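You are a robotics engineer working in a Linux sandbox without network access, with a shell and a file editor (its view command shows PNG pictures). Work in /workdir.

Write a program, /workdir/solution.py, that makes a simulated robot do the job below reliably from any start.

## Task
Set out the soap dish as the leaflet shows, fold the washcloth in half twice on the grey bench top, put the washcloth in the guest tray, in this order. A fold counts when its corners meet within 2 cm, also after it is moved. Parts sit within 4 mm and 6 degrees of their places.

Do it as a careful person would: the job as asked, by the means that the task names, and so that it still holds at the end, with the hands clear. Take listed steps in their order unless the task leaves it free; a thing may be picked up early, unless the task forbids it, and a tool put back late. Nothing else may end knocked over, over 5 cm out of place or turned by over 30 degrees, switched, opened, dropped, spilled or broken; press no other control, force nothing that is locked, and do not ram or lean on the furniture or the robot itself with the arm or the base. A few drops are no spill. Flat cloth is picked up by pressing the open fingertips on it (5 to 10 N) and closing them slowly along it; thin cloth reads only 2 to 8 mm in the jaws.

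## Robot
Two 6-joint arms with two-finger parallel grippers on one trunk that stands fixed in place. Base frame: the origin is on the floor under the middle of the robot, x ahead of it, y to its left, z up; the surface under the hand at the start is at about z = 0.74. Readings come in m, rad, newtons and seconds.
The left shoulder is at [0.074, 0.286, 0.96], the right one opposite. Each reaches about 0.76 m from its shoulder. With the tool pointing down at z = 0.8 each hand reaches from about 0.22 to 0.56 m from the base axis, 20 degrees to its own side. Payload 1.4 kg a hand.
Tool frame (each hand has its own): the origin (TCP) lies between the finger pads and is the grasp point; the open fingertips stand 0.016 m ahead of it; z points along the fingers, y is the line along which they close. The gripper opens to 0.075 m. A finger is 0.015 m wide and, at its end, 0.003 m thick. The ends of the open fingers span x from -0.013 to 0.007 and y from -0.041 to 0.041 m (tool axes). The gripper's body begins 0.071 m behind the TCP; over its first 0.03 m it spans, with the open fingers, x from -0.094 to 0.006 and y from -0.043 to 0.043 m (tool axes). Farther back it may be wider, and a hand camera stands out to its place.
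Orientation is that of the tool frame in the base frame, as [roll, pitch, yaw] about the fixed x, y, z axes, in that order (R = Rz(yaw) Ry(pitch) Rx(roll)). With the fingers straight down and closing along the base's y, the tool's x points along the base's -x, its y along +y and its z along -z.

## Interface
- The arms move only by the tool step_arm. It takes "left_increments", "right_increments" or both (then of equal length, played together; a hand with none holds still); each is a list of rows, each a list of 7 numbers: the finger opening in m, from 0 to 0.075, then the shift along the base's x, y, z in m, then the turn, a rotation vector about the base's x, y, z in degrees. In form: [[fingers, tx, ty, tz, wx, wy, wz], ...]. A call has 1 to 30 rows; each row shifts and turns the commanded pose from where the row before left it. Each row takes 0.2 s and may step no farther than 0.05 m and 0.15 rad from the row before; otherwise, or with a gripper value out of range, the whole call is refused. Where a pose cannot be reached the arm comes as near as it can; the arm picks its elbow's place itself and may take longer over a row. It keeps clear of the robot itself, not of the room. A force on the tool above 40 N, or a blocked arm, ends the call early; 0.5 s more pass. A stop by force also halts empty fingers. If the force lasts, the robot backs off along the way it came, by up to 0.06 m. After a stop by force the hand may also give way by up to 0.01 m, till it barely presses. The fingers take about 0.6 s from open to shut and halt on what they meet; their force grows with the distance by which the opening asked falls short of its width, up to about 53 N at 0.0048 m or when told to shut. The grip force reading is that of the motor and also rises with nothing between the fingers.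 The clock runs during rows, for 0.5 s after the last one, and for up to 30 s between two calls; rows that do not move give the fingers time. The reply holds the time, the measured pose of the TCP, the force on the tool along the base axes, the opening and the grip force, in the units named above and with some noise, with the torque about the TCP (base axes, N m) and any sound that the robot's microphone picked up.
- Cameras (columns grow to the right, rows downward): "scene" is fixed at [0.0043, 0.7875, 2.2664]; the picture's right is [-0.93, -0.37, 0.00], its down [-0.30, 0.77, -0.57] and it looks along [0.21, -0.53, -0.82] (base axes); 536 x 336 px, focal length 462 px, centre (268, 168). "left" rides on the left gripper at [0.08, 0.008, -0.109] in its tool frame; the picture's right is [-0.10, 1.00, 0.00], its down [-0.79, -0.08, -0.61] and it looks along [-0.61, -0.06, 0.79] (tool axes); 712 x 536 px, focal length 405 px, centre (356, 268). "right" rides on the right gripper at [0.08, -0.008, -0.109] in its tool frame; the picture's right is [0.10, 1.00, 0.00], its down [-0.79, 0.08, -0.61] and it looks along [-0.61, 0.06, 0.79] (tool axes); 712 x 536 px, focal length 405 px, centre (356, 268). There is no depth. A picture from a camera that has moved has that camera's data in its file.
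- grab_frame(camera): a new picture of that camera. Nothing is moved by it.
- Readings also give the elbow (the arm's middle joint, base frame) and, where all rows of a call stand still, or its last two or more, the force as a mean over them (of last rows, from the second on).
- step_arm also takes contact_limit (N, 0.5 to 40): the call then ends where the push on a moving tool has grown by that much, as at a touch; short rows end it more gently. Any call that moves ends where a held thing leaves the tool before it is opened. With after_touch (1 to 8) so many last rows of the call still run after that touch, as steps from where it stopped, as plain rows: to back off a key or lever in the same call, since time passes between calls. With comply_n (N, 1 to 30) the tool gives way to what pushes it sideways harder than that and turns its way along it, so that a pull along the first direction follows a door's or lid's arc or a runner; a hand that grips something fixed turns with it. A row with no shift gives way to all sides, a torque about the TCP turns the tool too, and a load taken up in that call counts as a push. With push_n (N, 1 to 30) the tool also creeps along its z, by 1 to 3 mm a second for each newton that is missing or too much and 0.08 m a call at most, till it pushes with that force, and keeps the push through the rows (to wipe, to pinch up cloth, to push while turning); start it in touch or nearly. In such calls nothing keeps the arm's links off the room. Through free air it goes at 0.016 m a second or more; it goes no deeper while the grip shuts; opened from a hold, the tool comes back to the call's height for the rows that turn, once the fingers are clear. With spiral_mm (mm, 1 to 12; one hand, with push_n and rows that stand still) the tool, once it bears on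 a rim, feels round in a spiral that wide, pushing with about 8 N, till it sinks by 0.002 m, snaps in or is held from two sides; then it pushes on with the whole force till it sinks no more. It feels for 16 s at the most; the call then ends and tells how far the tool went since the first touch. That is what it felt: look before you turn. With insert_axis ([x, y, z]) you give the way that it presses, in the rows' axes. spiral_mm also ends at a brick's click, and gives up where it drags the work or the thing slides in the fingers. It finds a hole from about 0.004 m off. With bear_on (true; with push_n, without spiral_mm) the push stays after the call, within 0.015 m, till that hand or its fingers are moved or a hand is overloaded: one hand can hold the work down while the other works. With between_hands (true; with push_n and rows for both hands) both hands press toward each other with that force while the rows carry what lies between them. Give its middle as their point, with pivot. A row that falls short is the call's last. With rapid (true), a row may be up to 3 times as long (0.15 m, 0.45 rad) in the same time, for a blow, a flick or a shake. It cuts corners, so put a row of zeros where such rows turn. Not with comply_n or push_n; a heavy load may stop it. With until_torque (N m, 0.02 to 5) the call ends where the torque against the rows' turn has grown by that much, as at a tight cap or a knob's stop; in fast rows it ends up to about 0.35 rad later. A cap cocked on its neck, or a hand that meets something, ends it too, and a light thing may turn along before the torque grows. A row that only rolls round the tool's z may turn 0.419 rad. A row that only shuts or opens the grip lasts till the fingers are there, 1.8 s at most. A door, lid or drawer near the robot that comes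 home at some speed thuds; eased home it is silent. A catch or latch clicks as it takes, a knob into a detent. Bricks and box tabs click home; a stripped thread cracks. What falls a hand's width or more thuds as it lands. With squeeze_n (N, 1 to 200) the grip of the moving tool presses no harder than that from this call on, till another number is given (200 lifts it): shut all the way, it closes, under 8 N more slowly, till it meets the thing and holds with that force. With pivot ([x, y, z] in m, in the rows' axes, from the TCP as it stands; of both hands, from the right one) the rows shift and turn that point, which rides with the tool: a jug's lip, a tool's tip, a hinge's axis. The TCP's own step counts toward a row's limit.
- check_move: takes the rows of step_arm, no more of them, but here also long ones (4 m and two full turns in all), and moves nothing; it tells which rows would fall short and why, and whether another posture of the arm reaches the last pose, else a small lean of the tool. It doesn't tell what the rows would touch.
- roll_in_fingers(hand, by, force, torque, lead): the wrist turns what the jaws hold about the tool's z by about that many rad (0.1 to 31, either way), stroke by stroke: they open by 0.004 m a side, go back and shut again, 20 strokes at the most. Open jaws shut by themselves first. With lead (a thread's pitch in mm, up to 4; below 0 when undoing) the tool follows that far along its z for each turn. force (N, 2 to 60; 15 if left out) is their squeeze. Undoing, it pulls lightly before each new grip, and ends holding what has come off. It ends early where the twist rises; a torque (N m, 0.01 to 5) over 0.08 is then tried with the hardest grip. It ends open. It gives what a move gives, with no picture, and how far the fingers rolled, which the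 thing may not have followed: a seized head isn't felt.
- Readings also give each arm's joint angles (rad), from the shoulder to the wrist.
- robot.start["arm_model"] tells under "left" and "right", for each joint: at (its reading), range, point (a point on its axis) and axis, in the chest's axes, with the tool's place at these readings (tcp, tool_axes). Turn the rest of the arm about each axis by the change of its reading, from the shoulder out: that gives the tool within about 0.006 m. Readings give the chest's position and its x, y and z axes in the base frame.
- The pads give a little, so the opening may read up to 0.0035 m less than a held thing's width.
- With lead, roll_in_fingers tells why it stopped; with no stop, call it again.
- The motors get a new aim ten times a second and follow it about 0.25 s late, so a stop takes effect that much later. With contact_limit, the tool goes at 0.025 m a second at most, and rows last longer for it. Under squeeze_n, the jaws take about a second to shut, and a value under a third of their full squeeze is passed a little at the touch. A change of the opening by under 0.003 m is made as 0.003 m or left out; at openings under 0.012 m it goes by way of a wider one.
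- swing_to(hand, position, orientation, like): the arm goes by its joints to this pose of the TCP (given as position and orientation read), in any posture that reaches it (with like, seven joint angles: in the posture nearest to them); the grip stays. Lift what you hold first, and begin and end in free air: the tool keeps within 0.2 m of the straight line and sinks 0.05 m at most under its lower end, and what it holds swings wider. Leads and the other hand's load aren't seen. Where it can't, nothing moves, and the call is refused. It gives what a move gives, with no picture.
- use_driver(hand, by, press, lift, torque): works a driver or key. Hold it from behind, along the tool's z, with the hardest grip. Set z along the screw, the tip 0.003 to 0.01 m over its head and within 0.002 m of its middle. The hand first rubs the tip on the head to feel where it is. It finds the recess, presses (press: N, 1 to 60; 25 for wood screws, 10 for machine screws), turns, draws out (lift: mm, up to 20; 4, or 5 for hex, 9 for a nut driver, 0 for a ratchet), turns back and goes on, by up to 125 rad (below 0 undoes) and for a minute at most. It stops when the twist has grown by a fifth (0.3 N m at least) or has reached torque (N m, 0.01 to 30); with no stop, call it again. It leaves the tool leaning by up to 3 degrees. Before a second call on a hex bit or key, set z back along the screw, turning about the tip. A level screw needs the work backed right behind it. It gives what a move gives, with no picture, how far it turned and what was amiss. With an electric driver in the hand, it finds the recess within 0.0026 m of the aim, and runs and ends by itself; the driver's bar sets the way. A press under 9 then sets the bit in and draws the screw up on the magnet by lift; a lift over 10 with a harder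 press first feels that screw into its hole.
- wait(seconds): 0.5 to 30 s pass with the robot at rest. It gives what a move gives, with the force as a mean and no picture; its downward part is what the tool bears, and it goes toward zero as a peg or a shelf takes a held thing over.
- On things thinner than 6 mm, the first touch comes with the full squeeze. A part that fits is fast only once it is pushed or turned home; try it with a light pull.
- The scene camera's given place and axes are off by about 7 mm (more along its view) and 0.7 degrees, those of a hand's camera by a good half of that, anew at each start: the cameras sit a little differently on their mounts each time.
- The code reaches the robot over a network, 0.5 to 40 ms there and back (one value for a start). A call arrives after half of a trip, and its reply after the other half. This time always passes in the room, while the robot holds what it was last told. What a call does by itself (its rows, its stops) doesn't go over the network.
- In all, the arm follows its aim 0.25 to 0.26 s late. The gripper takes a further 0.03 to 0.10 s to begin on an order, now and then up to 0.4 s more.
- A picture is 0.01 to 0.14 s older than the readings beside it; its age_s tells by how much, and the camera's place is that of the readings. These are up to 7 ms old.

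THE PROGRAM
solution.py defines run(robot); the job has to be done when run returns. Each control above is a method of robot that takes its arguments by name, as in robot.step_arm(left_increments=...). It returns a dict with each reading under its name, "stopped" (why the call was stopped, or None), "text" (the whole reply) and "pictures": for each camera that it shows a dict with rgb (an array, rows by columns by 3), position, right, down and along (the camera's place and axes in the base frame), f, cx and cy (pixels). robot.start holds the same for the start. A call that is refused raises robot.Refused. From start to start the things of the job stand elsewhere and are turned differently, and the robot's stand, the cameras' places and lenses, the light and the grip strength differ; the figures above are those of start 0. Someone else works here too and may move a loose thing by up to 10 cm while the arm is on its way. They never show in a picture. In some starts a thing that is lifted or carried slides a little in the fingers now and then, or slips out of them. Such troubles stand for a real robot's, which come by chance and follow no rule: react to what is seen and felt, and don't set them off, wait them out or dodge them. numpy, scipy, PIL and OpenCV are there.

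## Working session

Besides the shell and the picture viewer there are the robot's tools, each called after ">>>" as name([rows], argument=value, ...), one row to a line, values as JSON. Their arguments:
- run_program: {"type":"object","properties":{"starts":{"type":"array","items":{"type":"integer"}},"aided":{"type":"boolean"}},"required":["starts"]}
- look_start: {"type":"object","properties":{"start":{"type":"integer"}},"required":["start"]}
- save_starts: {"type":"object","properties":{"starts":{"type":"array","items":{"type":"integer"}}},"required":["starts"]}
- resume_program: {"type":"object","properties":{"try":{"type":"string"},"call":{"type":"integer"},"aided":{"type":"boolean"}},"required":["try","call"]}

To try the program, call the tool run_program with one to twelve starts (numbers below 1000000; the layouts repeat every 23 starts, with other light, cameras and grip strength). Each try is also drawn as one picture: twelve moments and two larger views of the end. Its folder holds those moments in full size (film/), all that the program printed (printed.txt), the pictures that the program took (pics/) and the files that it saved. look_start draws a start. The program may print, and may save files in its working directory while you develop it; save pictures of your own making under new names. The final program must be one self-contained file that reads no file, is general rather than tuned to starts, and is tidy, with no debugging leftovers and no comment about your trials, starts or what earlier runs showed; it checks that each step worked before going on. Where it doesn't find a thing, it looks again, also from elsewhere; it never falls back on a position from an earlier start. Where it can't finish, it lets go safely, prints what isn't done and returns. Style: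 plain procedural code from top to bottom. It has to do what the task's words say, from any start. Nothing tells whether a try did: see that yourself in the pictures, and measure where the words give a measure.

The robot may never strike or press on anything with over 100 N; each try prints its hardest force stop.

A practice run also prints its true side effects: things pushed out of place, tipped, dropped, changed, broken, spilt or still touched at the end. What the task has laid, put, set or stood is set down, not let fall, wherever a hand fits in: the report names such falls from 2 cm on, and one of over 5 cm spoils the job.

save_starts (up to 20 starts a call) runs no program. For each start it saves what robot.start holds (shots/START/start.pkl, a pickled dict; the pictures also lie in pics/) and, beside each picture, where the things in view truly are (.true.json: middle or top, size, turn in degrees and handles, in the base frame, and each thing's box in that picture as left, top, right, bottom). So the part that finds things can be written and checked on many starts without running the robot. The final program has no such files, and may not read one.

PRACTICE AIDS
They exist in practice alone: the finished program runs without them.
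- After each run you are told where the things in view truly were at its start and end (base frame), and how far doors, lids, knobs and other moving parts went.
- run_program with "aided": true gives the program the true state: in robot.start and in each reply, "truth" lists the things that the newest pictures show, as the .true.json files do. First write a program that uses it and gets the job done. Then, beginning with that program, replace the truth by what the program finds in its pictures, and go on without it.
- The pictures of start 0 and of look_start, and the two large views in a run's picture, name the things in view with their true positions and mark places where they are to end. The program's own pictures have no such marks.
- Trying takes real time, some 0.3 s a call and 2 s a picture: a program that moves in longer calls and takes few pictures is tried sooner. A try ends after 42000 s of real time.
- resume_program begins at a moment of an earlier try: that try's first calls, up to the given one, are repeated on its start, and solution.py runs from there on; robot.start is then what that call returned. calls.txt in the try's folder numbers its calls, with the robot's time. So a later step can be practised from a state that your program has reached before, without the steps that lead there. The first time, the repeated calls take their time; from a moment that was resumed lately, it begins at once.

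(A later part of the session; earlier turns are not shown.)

```bash
cd /workdir; sed -n 420,816p src/50_cloth.py
```

```text
    while half < 0.165 and holds_cloth(HANDS) and (hand_pose("left")[0] - hand_pose("right")[0])[1] / 2 > half - 0.003:
        half += 0.006
        glide([parted(half)])
        dbg("stretch", half, (hand_pose("left")[0] - hand_pose("right")[0]) / 2)
    if not holds_cloth(HANDS):
        trail_out(max(HANDS, key=lambda hand: ARM[hand]["width"]))
        return []
    ends = parted(half, middle[0] + 0.125 * way[0], BENCH_Z)
    sweep = ((0.28, 0.29), (0.25, 0.24), (0.2, 0.205), (0.08, 0.2))   # combs the lower corners backwards
    glide([shifted(ends, height * UP - before * way) for before, height in sweep])
    glide([shifted(ends, 0.29 * UP - 0.08 * way)])
    drape(ends, way, [(0.3, 0.29), (0.275, 0.245), (0.22, 0.19), (0.115, 0.085), (0.0, 0.012)])
    return [ends[hand][0] + 0.016 * (way + side * Y) for hand, side in zip(HANDS, (1, -1))]


def shake_out(outline, doubts=()):
    """Lifts the cloth by one corner, so that it falls open, and lays it down on the free part of the bench."""
    grips = [(point["cost"] + blame_on(point, doubts) + grip["cost"], hand, point)
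             for hand in HANDS for point in grip_points(outline) if (grip := corner_grip(hand, point, -X))]
    if grips:
        _, hand, point = min(grips, key=lambda entry: entry[0])
        park(OTHER[hand])
        if pinch_corner(hand, point, -X):
            glide([{hand: raised(hand_pose(hand), 0.32)}])
            trail_out(hand)


def lay_flat(outline, doubts):
    """Spreads the cloth till the pictures show it flat. Gives its outline then, or None."""
    for attempt in range(12):
        if not outline or lies_folded(box_of(outline), 0, 1.1 + 0.15 * attempt):
            return outline
        choice = choose_corners(outline, doubts)
        if not choice or len(doubts) > 4 or (attempt == 0 and outline["area"] < 0.31 * SIDE ** 2):
            shake_out(outline, doubts)
            doubts = []
        elif len(yaws := take_corners(*choice)) < 2:
            doubts = doubts + [(choice[0][HANDS[len(yaws)]]["place"], 4)]
        else:
            doubts = [(place, 1) for place in spread(yaws, choice[1])]
        outline = find_cloth()
    return None


# ------------------------------------------------------------------ folding the cloth

def box_near(outline, box):
    """The box as a closer look shows it, if it still lies there."""
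    seen = outline and box_of(outline, yaw_of(box["pose"][1]))
    dbg("box near", bx(seen))
    return seen if seen and np.linalg.norm(seen["pose"][0] - box["pose"][0]) < 0.03 else None


def close_box(hand, box, folds):
    """The box of a cloth with so many folds as a close picture from this hand shows it, or None."""
    middle, ARM[hand]["grip"] = box["pose"][0], 0.0
    swing = yaw_of(box["pose"][1]) - bearing(hand, middle)
    view = go_look(hand, middle, 0.14 + 0.6 * box["size"].max(), swing, -12 * DEG, above=16 * DEG)
    return view and box_near(cloth_outline([view], middle, EDGE_LEVEL[folds]), box)


def side_grip(hand, box):
    """The pose for a pinch at the middle of the box's left or right side."""
    side = 1 if hand == "left" else -1
    axes = box["pose"][1]
    point = box["corners"][[2, 3] if hand == "left" else [0, 1]].mean(0) + axes @ [0.008 - side * 0.0013, -side * 0.02, 0]
    return pinch_pose(hand, point, yaw_of(axes) - side * np.pi / 2, 12 * DEG)


def pinch_sides(box, opening):
    poses = {}
    for hand in HANDS:
        pose = side_grip(hand, box)
        seen = pose and box_near(hover_over(hand, pose, opening), box)
        poses[hand] = seen and side_grip(hand, seen)
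        if not poses[hand]:
            return None
    dbg("fold 1 at", [ps(p) for p in poses.values()])
    if pinch(poses):
        dbg("pinched", cloth_log("pinched"), look("left") and look("right") and "")
        return poses
    return release(HANDS)


def fold_first(box):
    """Pinches the flat cloth at the middle of both sides, lifts it till the halves hang together, and lays it down."""
    opening = 0.05
    poses = pinch_sides(box, opening)
    if not poses:
        return False
    length = SIDE / 2 - opening / 2 + 0.003
    glide([shifted(poses, (length + 0.038) * UP)])
    half = np.linalg.norm(poses["left"][0] - poses["right"][0]) / 2 + 0.001
    middle = fold_place()
    ends = {hand: tipped((middle + side * half * Y, tool_axes(-side * np.pi / 2, 12 * DEG)), X, 30 * DEG)
            for hand, side in zip(HANDS, (1, -1))}
    return drape(ends, -X, path_onto_bench(length, 0.006))


def slide(hand, grip, frame, goal, thickness):
    """Presses the open fingertips on the cloth and slides it, so that frame comes to goal."""
    ARM[hand]["grip"] = 0.07
    travel(hand, raised(grip, 0.05), 0.84)
    poise({hand: raised(grip, thickness + 0.007)})
    move({hand: raised(grip, thickness - 0.002)}, 0.005, touching=True)
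    press([hand], 3)
    held = compose(inverse(frame), raised(grip, hand_pose(hand)[0][2] - grip[0][2]))
    beyond = goal[0] + 0.014 * unit(goal[0] - frame[0]), goal[1]
    count = 2 + int(apart(frame, beyond, 0.1) / 0.008)
    poses = [compose(between(frame, beyond, (i + 1) / count), held) for i in range(count)]
    dbg("slide room", joints_for(hand, poses)[1].min())
    follow({hand: [lifted_joints(hand, pose) for pose in poses]}, push=3)
    back_off(hand, 0.06)


def over_the_edge(box):
    """Slides the strip till its left end stands out over the bench's edge, and gives its box there."""
    for _ in range(5):
        box = close_box("left", box, 1)
        if not box:
            return None
        axes, end, edge = box["pose"][1], box["corners"][[2, 3]].mean(0), BENCH["left"]
        dbg("overhang", end[1] - edge, edge)
        if 0.015 < end[1] - edge < 0.025 and abs(yaw_of(axes)) < 6 * DEG and abs(end[0] - fold_place()[0] - 0.055) < 0.02:
            return box
        goal = flat_pose(fold_place()[0] + 0.055, edge + 0.0215 - box["size"][1] / 2, BENCH_Z, 0)
        slide("left", (end - 0.065 * axes[:, 1], axes @ tool_axes(-np.pi / 2, 5 * DEG)), box["pose"], goal, 0.006)
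        box = box | {"pose": goal}
    return None


def take_end(point, way):
    """Shuts the left hand on both layers of the strip's end at this point. Gives the tool's axes as they would be
    without the tilt, or None if it got nothing."""
    for tilt, lean in product(np.array([55, 50, 45]) * DEG, np.array([10, 15, 20, 25]) * DEG):
        upright = tool_axes(np.arctan2(way[0], -way[1]), lean)
        grip = tipped((point + 0.005 * UP, upright), way, tilt)
        if in_reach("left", [grip, (grip[0] - 0.05 * way, grip[1])], 0.08):
            break
    dbg("end grip", tilt / DEG, lean / DEG)
    ARM["left"]["grip"] = 0.07
    travel("left", (grip[0] - 0.05 * way + 0.01 * UP, grip[1]), 0.84)
    poise({"left": grip})
    shut_slowly(["left"])
    ARM["left"]["grip"] = 0.0
    dbg("end gripped", look("left") and "", cloth_log("gripped"))
    return upright if ARM["left"]["width"] > 0.0015 else release(["left"])


def far_corner(box, side):
    """The strip's far left (1) or far right (-1) corner, from a close look at it."""
    ahead, outwards = box["pose"][1][:, 0], side * box["pose"][1][:, 1]
    rough = box["corners"][2 if side > 0 else 1]
    inside = rough - 0.025 * (ahead + outwards)
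    view = go_look("left", inside, 0.24, yaw_of(box["pose"][1]) - bearing("left", inside), -12 * DEG, above=22 * DEG)
    outline = view and cloth_outline([view], inside, EDGE_LEVEL[1], 0.15)
    if not outline:
        return rough
    local = (outline["points"][outline["sure"]] - inside[:2]) @ np.c_[ahead, outwards][:2]
    reach = [local[abs(local[:, 1 - axis]) < 0.012, axis].max(initial=0.0) for axis in (0, 1)]
    dbg("far corner", side, rough[:2], (np.array(reach) - 0.025) * 1000, cloth_log("corner"))
    return inside + reach[0] * ahead + reach[1] * outwards if abs(np.array(reach) - 0.025).max() < 0.02 else rough


def fold_second(box):
    """Takes both layers of the strip's end where it stands out over the edge, and lays it on the other end."""
    box = over_the_edge(box)
    if not box:
        return False
    ahead, way = box["pose"][1][:, 0], -box["pose"][1][:, 1]
    last, first = far_corner(box, -1), far_corner(box, 1)
    depth = min(first[1] - BENCH["left"] - 0.003, 0.016)
    upright = take_end(first + depth * way - 0.05 * ahead, way)
    if upright is None:
        return False
    start = hand_pose("left")[0] * [1, 1, 0] + BENCH_Z * UP
    end = last + (start - first) @ ahead * ahead - (start - first) @ way * way
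    end += 0.007 * way - 0.005 * ahead   # the upper layers creep back and outwards as they are laid down and carried
    radius = np.linalg.norm(end - start) / 2

    def at(along, height, tilt):
        return {"left": tipped(((start + end) / 2 + along * (end - start) / 2 + height * radius * UP, upright), -way, tilt * DEG)}

    glide([at(-0.97, 0.25, -45), at(-0.5, 0.72, -15), at(0, 0.85, 10), at(0.5, 0.68, 30), at(0.7, 0.52, 42)], 0.013)
    settle("left", tip_pose("left", lifted_joints("left", at(0.7, 0.52, 42)["left"])), 0.002)
    dbg("mid", (hand_pose("left")[0] - at(0.7, 0.52, 42)["left"][0]) * 1000, first, last, start, end, look("left") and "", cloth_log("mid"))
    glide([at(0.92, 0.37, 46), at(1, 0.15, 50)], 0.01)
    dbg("end down", (hand_pose("left")[0] - at(1, 0.15, 50)["left"][0]) * 1000, look("left") and "", cloth_log("down"))
    held = holds_cloth(["left"])
    release(["left"], 0.022)
    set_grip("left", 0.05, 3)
    return held


def fold_again(outline, folds):
    """Makes the next fold of a cloth that has so many, anew if the fingers miss it. Gives its outline after that."""
    for _ in range(3):
        (fold_first, fold_second)[folds](box_of(outline))
        outline = find_cloth(folds + 1)
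        if not outline or not lies_folded(box_of(outline), folds, 1.5):
            break
    return outline


def fold_twice():
    """Gives the box of the neatly folded cloth, or None. After a fold that comes out askew it begins anew."""
    outline, doubts = find_cloth(), []
    for slack in (1.0, 1.0, 1.05, 1.1, 1.2, 1.5):
        outline = lay_flat(outline, doubts)
        checkpoint("flat")
        outline = outline and fold_again(outline, 0)
        checkpoint("half")
        if outline and is_neat(box_of(outline), 1, slack):
            outline = fold_again(outline, 1)
            checkpoint("quarter")
        if not outline:
            break
        box = box_of(outline)
        if is_neat(box, 2, slack):
            return box
        fold_ends = box["corners"][[0, 3] if box["size"][1] > 0.2 else [0, 2, 3]]
        doubts = [(end, 6) for end in fold_ends]
    return None


# ------------------------------------------------------------------ bringing the cloth to the tray

# The way of the fingertips across the compartment: how far past its middle, how high, and their tilt in degrees.
INTO_TRAY = ((-0.06, 0.2, 10), (-0.05, 0.15, 76), (-0.05, 0.112, 76), (-0.028, 0.088, 76), (-0.006, 0.068, 62),
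             (0.024, 0.046, 50), (0.046, 0.024, 42))


def well_middle():
    return compose(THINGS["tray"], flat_pose(0, WELL_Y, TRAY_FLOOR, 0))[0]


def edge_grip(hand, point, inwards, tilt, opening=0.0):
    """The pose of a hand that points along inwards with one finger over the other, the lower one's tip at this point."""
    point = point + opening / 2 * (np.cos(tilt * DEG) * inwards + np.sin(tilt * DEG) * UP)
    return {hand: tipped((point, tool_axes(np.arctan2(-inwards[0], inwards[1]))), inwards, tilt * DEG)}


def grip_all_layers(hand, least):
    """Shuts the fingers on an edge of the folded cloth, and tells whether it is at least this thick."""
    shut_slowly([hand])
    ARM[hand]["grip"] = 0.0
    dbg("layers", hand, ARM[hand]["width"], look(hand) and "", corner_log(hand + " shut"))
    return ARM[hand]["width"] > least


def take_near_side(box, misses):
    """Slides a finger of the left hand along the bench top under the folded cloth's near side, and grips that.
    After misses it goes deeper, and in the end makes do with the lower two layers."""
    inwards, ARM["left"]["grip"] = box["pose"][1][:, 0], 0.06
    edge = box["corners"][0] + 0.025 * box["pose"][1][:, 1]

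    def at(depth, height):
        return edge_grip("left", edge + depth * inwards + height * UP, inwards, 45, 0.06)

    travel("left", at(-0.014, 0.03)["left"], 0.84)
    poise(at(-0.01, 0.01))
    move(at(-0.01, 0.001), 0.005, touching=True)
    press(["left"], 1.5)
    dbg("on bench", pinch_log(at(-0.01, 0.002)))
    level = hand_pose("left")[0][2] - at(0, 0)["left"][0][2]
    for lift in (0.0015, 0.003, 0.0045):
        goal = at(0.008 + 0.003 * min(misses, 2), level + lift)
        move(goal, 0.005, touching=True, contact_limit=25)
        dbg("under", pinch_log(at(0.006, 0.002)), look("left") and "")
        if (goal["left"][0] - hand_pose("left")[0]) @ inwards < 0.004:
            return grip_all_layers("left", (0.0055, 0.005, 0.003)[min(misses, 2)])
        move(at(-0.01, level + lift + 0.0015), 0.005, touching=True)
    return False


def take_right_side(box):
    """The left hand lifts the near side, so that the right side gapes, and lays it on a finger of the right hand."""
    (ahead, inwards, _), low = box["pose"][1].T, hand_pose("left")
    edge = box["corners"][1] - 0.064 * ahead

    def at(depth, height, opening=0.07):
        return edge_grip("right", edge + depth * inwards + height * UP, inwards, 62, opening)

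    glide([{"left": (low[0] + 0.056 * UP + 0.015 * ahead + 0.008 * inwards, low[1])}], 0.012)
    ARM["right"]["grip"] = 0.07
    travel("right", at(-0.03, 0.02)["right"], 0.84)
    poise(at(-0.012, 0.003))
    dbg("before", pinch_log(at(-0.012, 0.003)), look("right") and "", corner_log("propped"))
    if not holds_cloth(["left"]):
        return False
    move(at(0.03, 0.003), 0.007, touching=True)
    dbg("in", pinch_log(at(0.03, 0.003)), look("right") and "")
    glide([{"left": (low[0] - 0.008 * ahead, low[1])}], 0.012)
    ARM["right"]["grip"] = 0.045
    move(at(0.022, 0.006, 0.045), 0.004, touching=True)
    return grip_all_layers("right", 0.0077)


def take_folded(box, misses):
    """Lifts the folded cloth by all four layers of its right side, which keeps their corners together."""
    right = close_box("right", box, 2)
    left = right and close_box("left", right, 2)
    if not left:
        return False
    held = take_near_side(left, misses) and take_right_side(right)
    release(["left"], 0.04)
    park("left")
    if not held:
        release(["right"], 0.045)
        return False
    start, inwards = hand_pose("right")[0], right["pose"][1][:, 1]
    glide([edge_grip("right", start + 0.045 * UP + 0.005 * inwards, inwards, 62),
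           edge_grip("right", np.r_[(start + 0.05 * inwards)[:2], BENCH_Z + 0.205], inwards, 10)], 0.014)
    dbg("hanging", look("right") and "", corner_log("hanging"))
    return holds_cloth(["right"])


def path_into_tray():
    """The right hand's way that lowers the hanging cloth at one side of the compartment and draws it across.
    The layers stay as they lie once they touch down, so the fingers are as level by then as the soap dish allows.
    Of the four such ways it is the one that the arm follows best."""
    plans = []
    for angle in np.arange(4) * np.pi / 2:
        way = THINGS["tray"][1] @ heading(angle)
        middle = well_middle() + 0.009 * np.cross(UP, way)
        stops = [edge_grip("right", middle + along * way + up * UP, -way, tilt) for along, up, tilt in INTO_TRAY]
        misses = [apart(tip_pose("right", lifted_joints("right", stop["right"])), stop["right"]) for stop in stops]
        plans.append((np.mean(misses), stops))
    dbg("ways", [round(float(p[0]) / 0.06 / DEG) for p in plans], "tray yaw", round(yaw_of(THINGS["tray"][1]) / DEG))
    return min(plans, key=lambda plan: plan[0])[1]


def lay_in_tray():
    """Lays the hanging cloth down in the compartment, and gives its heading there."""
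    stops = path_into_tray()
    glide(stops[:1], 0.016, rest=3)
    if holds_cloth(["right"]):
        glide(stops[1:], 0.011)
        dbg("laid first", pinch_log(stops[-1]))
        settle("right", tip_pose("right", lifted_joints("right", stops[-1]["right"])), 0.003)
        dbg("laid", pinch_log(stops[-1]), look("right") and "", corner_log("laid"))
    release(["right"], 0.03)
    return yaw_of(stops[-1]["right"][1]) + np.pi


def cloth_at_tray():
    """The cloth's outline, if it lies in the tray's compartment or half over its wall."""
    well, ARM["right"]["grip"] = well_middle(), 0.0
    views = [go_look("right", well, 0.28, swing, -15 * DEG, above=16 * DEG) for swing in (-0.4, 0.4)]
    found = measure(views[0], "tray", THINGS["tray"], 0.12)
    note_tray(found["pose"] if found else THINGS["tray"])
    well = well_middle()
    outline = cloth_outline([view for view in views if view], well, TRAY_FLOOR + EDGE_LEVEL[2], 0.17)
    dbg("BOX tray", bx(outline and box_of(outline)), "well", well, outline and overhang(outline), cloth_log("tray"))
    return outline if outline and np.linalg.norm(outline["middle"] - well) < 0.11 else None


def overhang(outline):
    """How far the cloth stands out of the tray's compartment."""
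    return abs((outline["points"] - well_middle()[:2]) @ THINGS["tray"][1][:2, :2]).max() - WELL / 2


def is_stowed(outline, box, slack):
    """Whether the cloth lies inside the compartment, still folded, with its corners together."""
    return (overhang(outline) < 0.006 and lies_folded(box, 2, 1.6 * slack)
            and corners_apart(box, 2, TRAY_FLOOR) < slack * CORNERS_APART[2])


def draw_in(outline):
    """Slides cloth that lies partly on the tray's wall to the middle of the compartment."""
    well = well_middle()
    shift = (well - outline["middle"]) * [1, 1, 0]
    point = well - shift + 0.045 * unit(shift)
    yaw = bearing("right", point)
    grip = pinch_pose("right", point, yaw + wrap(np.arctan2(shift[1], shift[0]) - yaw, np.pi), 5 * DEG)
    if grip:
        slide("right", grip, (point, LEVEL), (point + shift, LEVEL), 0.012)


def put_in_tray(box):
    """Brings the folded cloth into the tray. Gives its outline and box there, or None if it lost its shape on the way."""
    for misses in range(5):
        find_tray_with("right")
        if take_folded(box, misses):
            yaw = lay_in_tray()
            outline = cloth_at_tray()
            for _ in range(2):
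                if outline and overhang(outline) > 0.003:
                    draw_in(outline)
                    outline = cloth_at_tray()
            if outline:
                return outline, box_of(outline, yaw)
        outline = find_cloth(2)
        box = outline and box_of(outline, yaw_of(box["pose"][1]))
        if not box or not lies_folded(box, 2, 1.5):
            break
    return None
```

```bash
cd /workdir; cat dev/f5.py; cat dev/e19.py; cat dev/e16.py; cat dev/build.py
```

```text
import re,sys,glob,ast,numpy as np
np.set_printoptions(linewidth=200)
for d in sorted(glob.glob(f'/workdir/runs/{sys.argv[1]}_start*')):
    L=open(d+'/dbg.txt').read().split('\n'); print('==',d.split('/')[-1])
    order=None; rows=[]
    for l in L:
        m=re.match(r'\[(\d+)\] CLOTH (look 1|gripped|short|down|look 2) (\[\[.*?\]\])',l)
        if m: rows.append((m[1],m[2],np.array(ast.literal_eval(m[3]))))
        m=re.match(r'\[(\d+)\] (edge ahead|overhang) (\S+)(.*)',l)
        if m: rows.append((m[1],m[2],f"{float(m[3])*1000:.0f} {m[4][:40] if m[2][0]=='e' else ''}"))
        if 'CHECKPOINT quarter' in l: break
    q=[r for r in rows if r[1]=='look 2']
    if not q: continue
    order=np.argsort(q[-1][2][:,2])
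    out=''
    for n,t,c in rows:
        if isinstance(c,str): out+=f' {t[:4]} {c.split(" ")[0]}'+(f" tip{float(c.split('[')[1].split()[1])*1000:.0f}" if '[' in c else '')+';'; continue
        c=c[order]
        if t=='look 1': out+=f" H R{(c[1]-c[0])[:2].tolist()} L{(c[2]-c[3])[:2].tolist()};"
        elif t=='gripped': out+=f" G L{(c[2]-c[3])[:2].tolist()};"
        else: out+=f" {t[:2]} y0={c[0,1]} {(c[1:,1]-c[0,1]).tolist()} x{(c[1:,0]-c[0,0]).tolist()};"
    print(out.replace(', ',','))
CAP = 130 * 60
PATHS = {'A': INTO_TRAY,
         'B': ((-0.06, 0.2, 10), (-0.05, 0.15, 76), (-0.05, 0.112, 76), (-0.022, 0.094, 76), (0.012, 0.08, 62), (0.036, 0.064, 46), (0.05, 0.042, 42), (0.053, 0.024, 42))}
_apart = corners_apart
def corners_apart(box, folds, floor=0.0):
    LINE.append(f'~{_apart(box, folds, floor) * 1000:.0f}')
    if folds == 2:
        rough = box['corners'][1] + (floor + 0.012) * UP; inward = box['pose'][1] @ [-1, 1, 0]; ARM['right']['grip'] = 0.0
        v = go_look('right', rough, 0.2, wrap(np.arctan2(inward[1], inward[0]) - bearing('right', rough)), 10 * DEG, above=8 * DEG, floor=0.8)
        dbg('OBLIQUE', rough, yaw_of(box['pose'][1]), v and v['pose'][0] - rough)
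    return 0.0
def shift_now():
    look('scene'); c = true_cloth()[TRY['ORDER']] @ TRY['AX'] * 1000
    xy = max(np.linalg.norm((a - b)[:2]) for a in c for b in c)
    return f"s{(c[2, 1] + c[3, 1] - c[0, 1] - c[1, 1]) / 2:.0f},x{(c[2, 0] + c[3, 0] - c[0, 0] - c[1, 0]) / 2:.0f},i{(c[1, 0] + c[2, 0] - c[0, 0] - c[3, 0]) / 2:.0f}={xy:.0f}"
def experiment(robot):
    global INTO_TRAY
    set_up(robot); k = start_number()
    TRY['T'] = 'AB'[k % 2]; INTO_TRAY = PATHS[TRY['T']]
    survey(); checkpoint('survey')
    for name in PARTS:
        if not set_out(name): LINE.append('no ' + name); break
        checkpoint(name)
    checkpoint('parts')
    box = fold_twice()
    if not box: return
    LINE.append(shift_now())
    stowed = put_in_tray(box); checkpoint('stowed'); LINE.append(f"{TRY['T']} " + shift_now())
    if stowed: corners_apart(stowed[1], 2, TRAY_FLOOR); LINE.append(f"size {(stowed[1]['size'] * 1000).round()} lies {lies_folded(stowed[1], 2)} {lies_folded(stowed[1], 2, 1.6)}")
def run(robot):
    try: experiment(Proxy(robot))
    except TimeUp: LINE.append('time up')
    except Exception: dbg(traceback.format_exc()); LINE.append('EXC')
    LINE.append(f'wall {(time.time() - _WALL) / 60:.0f}')
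    dbg('SUMMARY', *LINE); print(*LINE)
_WALL = time.time(); CAP = 100 * 60
class TimeUp(Exception): pass
_getattr = Proxy.__getattr__
def _capped(s, name):
    if time.time() - _WALL > CAP: raise TimeUp()
    return _getattr(s, name)
Proxy.__getattr__ = _capped
COUNT = {}; LINE = []
_checkpoint = checkpoint
def checkpoint(name):
    COUNT[name] = COUNT.get(name, 0) + 1
    _checkpoint(f'{name}{COUNT[name] if COUNT[name] > 1 else ""}'); dbg('WALL', round((time.time() - _WALL) / 60), 'sim', ROBOT['reply']['time_s'])
    if name == 'parts': LINE.append(f"{ROBOT['link'].n} " + parts_report())
    if name in ('quarter', 'stowed'): corner_log(name)
    c = true_cloth()
    if c is None: return
    d = lambda i, j: np.linalg.norm((c[i] - c[j])[:2]) * 1000
    if name == 'flat': LINE.append(f"F{min(d(i, i - 1) for i in range(4)):.0f}")
    if name == 'half': LINE.append(f"H{min(max(d(0, 3), d(1, 2)), max(d(0, 1), d(2, 3))):.0f}")
    if name in ('quarter', 'stowed'): LINE.append(f"{name[0].upper()}{max(d(i, j) for i in range(4) for j in range(i)):.0f}")
def _count(name, mark):
    f = globals()[name]
    def g(*a, **k): LINE.append(mark); return f(*a, **k)
    globals()[name] = g
for _n, _m in (('spread', 's'), ('shake_out', 'k'), ('take_folded', 't'), ('lay_in_tray', 'l'), ('draw_in', 'd')): _count(_n, _m)
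def parts_report():
    t = true_pose('tray'); out = ''
    for n in PARTS:
        p = ROBOT['link'].truth.get(_NAMES[n])
        if p and t:
            o = compose(inverse(seat_of(n, t)), true_pose(n)); out += f"{n[0]}{(o[0]*1000).round().astype(int).tolist()}{round(wrap(yaw_of(o[1]), np.pi) / DEG)}/{p['tilt']} ".replace(', ', ',')
    return out
def run(robot):
    try: _run(Proxy(robot))
    except TimeUp: LINE.append('time up')
    except Exception: dbg(traceback.format_exc()); LINE.append('EXC')
    LINE.append(f'wall {(time.time() - _WALL) / 60:.0f}')
    dbg('SUMMARY', *LINE); print(*LINE)
import sys,glob,re
# usage: build.py            -> final solution.py ;  build.py hook.py -> dev solution.py
src=''.join(open(f).read() for f in sorted(glob.glob('/workdir/src/*.py')))
if len(sys.argv)>1:
    src+='\n\n'+open('/workdir/dev/hooks.py').read()+''.join('\n'+open(f).read() for f in sys.argv[1:] if f!='-')
else:
    src=''.join(l for l in src.splitlines(True) if not re.match(r'\s*(dbg|checkpoint)\(',l))
compile(src,'solution.py','exec')
open('/workdir/solution.py','w').write(src)
```

```bash
cd /workdir; cat dev/hooks.py; grep -h -n "OBLIQUE" runs/045_*/dbg.txt | cut -c1-200 | head -30
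```

```text
# ---------------- dev hooks (never in the final file)
import pickle, os, time, json, traceback
np.set_printoptions(precision=4, suppress=True, linewidth=220)
_LOG = open('dbg.txt', 'w')
_FLOG = open('force.txt', 'w')
_T0 = time.process_time()
def dbg(*a):
    n = ROBOT['link'].n if ROBOT else 0
    print(f'[{n}]', *[(f'{x:.4f}' if isinstance(x, (float, np.floating)) else x) for x in a], file=_LOG, flush=True)
def ps(p): return f'({p[0][0]:.4f} {p[0][1]:.4f} {p[0][2]:.4f} | {yaw_of(p[1])/DEG:.1f})'
class Proxy:
    def __init__(s, robot, n=0):
        s.r = robot; s.start = robot.start; s.Refused = robot.Refused; s.n = n; s.truth = {}; s.note(robot.start)
    def note(s, r):
        for t in r.get('truth') or []:
            s.truth[t['name'] + ('' if 'centre' in t else ' top')] = t
    def __getattr__(s, name):
        f = getattr(s.r, name)
        def g(**k):
            r = f(**k); s.n += 1; s.note(r)
            if name != 'grab_frame' and 'left_contact_force' in r:
                print(s.n, round(r['time_s'], 1), *[(h[0], np.round(r[h + '_contact_force']).tolist(), np.round(np.array(r[h + '_joint angles'])[JOINTS], 2).tolist(), r[h + '_grip_width']) for h in HANDS if h + '_increments' in k], file=_FLOG, flush=True)
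            if r.get('stopped') or 'out of reach' in r.get('text', ''):
                dbg('STOP', r.get('stopped'), [l[:300] for l in r['text'].split('\n') if not l.startswith(('left_', 'right_', 'chest', 'time_s', 'stopped'))])
            for line in r.get('text', '').split('\n'):
                if 'heard' in line.lower() or 'sound' in line.lower() or 'thud' in line.lower(): dbg('SOUND', line[:200])
            return r
        return g
_NAMES = {'tray': 'guest tray', 'dish': 'soap dish', 'rest': 'slatted soap rest', 'soap': 'soap bar'}
def true_pose(n):
    t = ROBOT['link'].truth.get(_NAMES[n])
    return t and flat_pose(*t['centre'][:2], t['foot_top_z'][0], t['yaw'] * DEG)
def true_lie(n):
    p, t = true_pose(n), true_pose('tray')
    if not p or not t: return ''
    tr = ROBOT['link'].truth[_NAMES[n]]; o = compose(inverse(seat_of(n, t)), p)
    return f"TRUE {(o[0] * 1000).round(1)} yaw {wrap(yaw_of(o[1]), np.pi) / DEG:.1f} tilt {tr['tilt']}"
def true_cloth():
    t = ROBOT['link'].truth.get('washcloth')
    return t and np.array(t['own_corners'])
_VIEWS = []
_look = look
def look(camera):
    v = _look(camera); L = ROBOT['link']
    _VIEWS.append({'n': L.n, 'camera': camera, 'q': v.get('q'), 'width': v.get('width'), 'f': v['f'], 'centre': v['centre'], 'pose': v['pose'],
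                   'truth': dict(L.truth), 'error': {h: ARM[h]['error'] for h in HANDS}, 'mount': {h: ARM[h]['camera'] for h in HANDS},
                   'qs': {h: ARM[h]['q'] for h in HANDS}, 'widths': {h: ARM[h]['width'] for h in HANDS},
                   'things': dict(THINGS), 'bench': dict(BENCH)})
    v['n'] = L.n
    pickle.dump((ARM, _VIEWS), open('views.pkl', 'wb'))
    return v
def checkpoint(name):
    L = ROBOT['link']
    set_grip('left', ARM['left']['grip'], 1)
    pickle.dump((ARM, THINGS, MARKS, SIGHTS, BENCH, L.n, L.truth), open(f'state_{name}.pkl', 'wb'))
    dbg('CHECKPOINT', name, 'call', L.n, 'cpu', time.process_time() - _T0)
def restore(robot, path):
    a, t, m, s, b, n, truth = pickle.load(open(path, 'rb'))
    ARM.update(a); THINGS.update(t); MARKS.update(m); SIGHTS.extend(s); BENCH.update(b)
    ROBOT['link'] = Proxy(robot, n); ROBOT['link'].truth = truth | ROBOT['link'].truth
    for h in HANDS: ARM[h]['range'][2, 0] = 0.69; ARM[h].setdefault('bias', np.zeros(6))
    take_reading(robot.start)
def resume_state(robot, pattern):
    import glob
    best = None
    for path in glob.glob('/workdir/runs/' + pattern):
        a = pickle.load(open(path, 'rb'))[0]; ARM.update(a)
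        d = sum(np.linalg.norm(chain(h, a[h]['q'])[0][0] - np.array(robot.start[h + '_position'])) for h in HANDS)
        if best is None or d < best[0]: best = d, path
    restore(robot, best[1]); dbg('restored', best)
    return int(best[1].split('_start')[1].split('/')[0])
def start_number(): return int(os.getcwd().split('_start')[-1])
def cloth_log(tag, cam='scene'):
    t = ROBOT['link'].truth.get('washcloth')
    if not t: return ''
    look(cam); t = ROBOT['link'].truth.get('washcloth')
    c = np.array(t['own_corners']); c[:, 2] -= BENCH_Z
    d = lambda i, j: int(round(np.linalg.norm(c[i] - c[j]) * 1000))
    dbg('CLOTH', tag, (c * 1000).round().astype(int).tolist(), 'd03', d(0, 3), 'd12', d(1, 2), 'd01', d(0, 1), 'd23', d(2, 3), 'd02', d(0, 2), 'd13', d(1, 3), 'open', t['lies_open'], 'top', round(t['top_z'] - BENCH_Z, 3),
        'w', [ARM[h]['width'] for h in HANDS], 't', ROBOT['reply']['time_s'])
    return ''
def pinch_log(poses):
    out = ''
    for h, p in poses.items():
        n = hand_pose(h); d = n[0] - p[0]; close = unit(p[1][:, 1] * [1, 1, 0])
        out += f"{h[0]}: along {d @ close * 1000:.1f} across {d @ np.cross(close, UP) * 1000:.1f} z {d[2] * 1000:.1f} tilt {(np.arcsin(n[1][2, 1]) - np.arcsin(p[1][2, 1])) / DEG:.2f} yaw {turn_of(n[1] @ p[1].T)[2] / DEG:.1f} w {ARM[h]['width'] * 1000:.1f} | "
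    return out
def bx(b): return b and f"{ps(b['pose'])} size {(b['size']*1000).round()} stray {b['stray']*1000:.0f} gaps {(b['gaps']*1000).round()} corners {(b['corners'][:, :2]*1000).round().astype(int).tolist()}"
_run = globals().get('run')
def run(robot):
    _run(Proxy(robot))
TRY = {}
def corner_log(tag):
    if not ROBOT['link'].truth.get('washcloth'): return ''
    look('scene'); c = true_cloth()
    if tag in ('quarter', 'start') or 'ORDER' not in TRY: TRY['ORDER'] = np.argsort(c[:, 2]); TRY['AX'] = np.eye(3)
    if tag in ('hanging', 'laid'): TRY['AX'] = yaw_matrix(yaw_of(hand_pose('right')[1]) + np.pi)
    c = c[TRY['ORDER']]; d = (c - c.mean(0)) * 1000 @ TRY['AX']
    xy = max(np.linalg.norm((a - b)[:2]) for a in d for b in d)
    dbg('CORNERS', f"{tag} x {d[:, 0].round().astype(int).tolist()} y {d[:, 1].round().astype(int).tolist()} z {((c[:, 2] - BENCH_Z) * 1000).round().astype(int).tolist()} xy {xy:.0f} top {(ROBOT['link'].truth['washcloth']['top_z'] - BENCH_Z) * 1000:.0f} w {ARM['left']['width']} {ARM['right']['width']}".replace(', ', ','))
    return ''
413:[562] OBLIQUE [ 0.4804 -0.0111  0.752 ] -0.0222 [ 0.0603 -0.1409  0.1862]
441:[639] OBLIQUE [ 0.4568 -0.4222  0.757 ] -1.6336 [-0.0883 -0.091   0.1552]
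346:[519] OBLIQUE [0.4671 0.0188 0.752 ] -0.0817 [ 0.0565 -0.1428  0.189 ]
374:[597] OBLIQUE [ 0.3687 -0.3675  0.757 ] -1.3150 [-0.0575 -0.1153  0.153 ]
374:[700] OBLIQUE [0.4757 0.0873 0.752 ] -0.0301 [ 0.0058 -0.1856  0.1505]
403:[781] OBLIQUE [ 0.4352 -0.3381  0.757 ] -1.8325 [-0.1071 -0.0718  0.1533]
507:[662] OBLIQUE [0.466 0.122 0.752] -0.0357 [ 0.0112 -0.1826  0.1559]
536:[738] OBLIQUE [ 0.5684 -0.2822  0.757 ] -0.1941 [-0.0479 -0.1171  0.1562]
489:[762] OBLIQUE [0.4762 0.0905 0.752 ] -0.0312 [ 0.0042 -0.1857  0.1527]
517:[839] OBLIQUE [ 0.432  -0.3025  0.757 ] -1.4257 [-0.0695 -0.1108  0.152 ]
408:[547] OBLIQUE [0.4729 0.0884 0.752 ] -0.0207 [ 0.0063 -0.1833  0.1557]
436:[623] OBLIQUE [ 0.4816 -0.3302  0.757 ] -0.0578 [ 0.0218 -0.0963  0.174 ]
422:[744] OBLIQUE [0.4594 0.0395 0.752 ] -0.0869 [ 0.0662 -0.1685  0.1565]
450:[823] OBLIQUE [ 0.3708 -0.3615  0.757 ] -1.4274 [-0.0698 -0.1052  0.1525]
401:[596] OBLIQUE [0.4711 0.1328 0.752 ] -0.0445 [ 0.0086 -0.1966  0.1385]
432:[679] OBLIQUE [ 0.4599 -0.3333  0.757 ] -0.5280 [ 0.038  -0.1082  0.1618]
326:[468] OBLIQUE [0.4696 0.0414 0.752 ] -0.0133 [ 0.0761 -0.1668  0.1573]
354:[548] OBLIQUE [ 0.4465 -0.3661  0.757 ] -1.9125 [-0.1117 -0.0637  0.154 ]
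386:[509] OBLIQUE [ 0.4696 -0.0237  0.752 ] -0.1011 [ 0.0946 -0.0956  0.2012]
414:[588] OBLIQUE [ 0.4374 -0.4504  0.757 ] -1.5243 [-0.0597 -0.08    0.1741]
324:[557] OBLIQUE [0.4655 0.0948 0.752 ] -0.0442 [ 0.0052 -0.1856  0.1538]
352:[634] OBLIQUE [ 0.52   -0.3718  0.757 ] -0.1853 [ 0.0122 -0.1279  0.1568]
```

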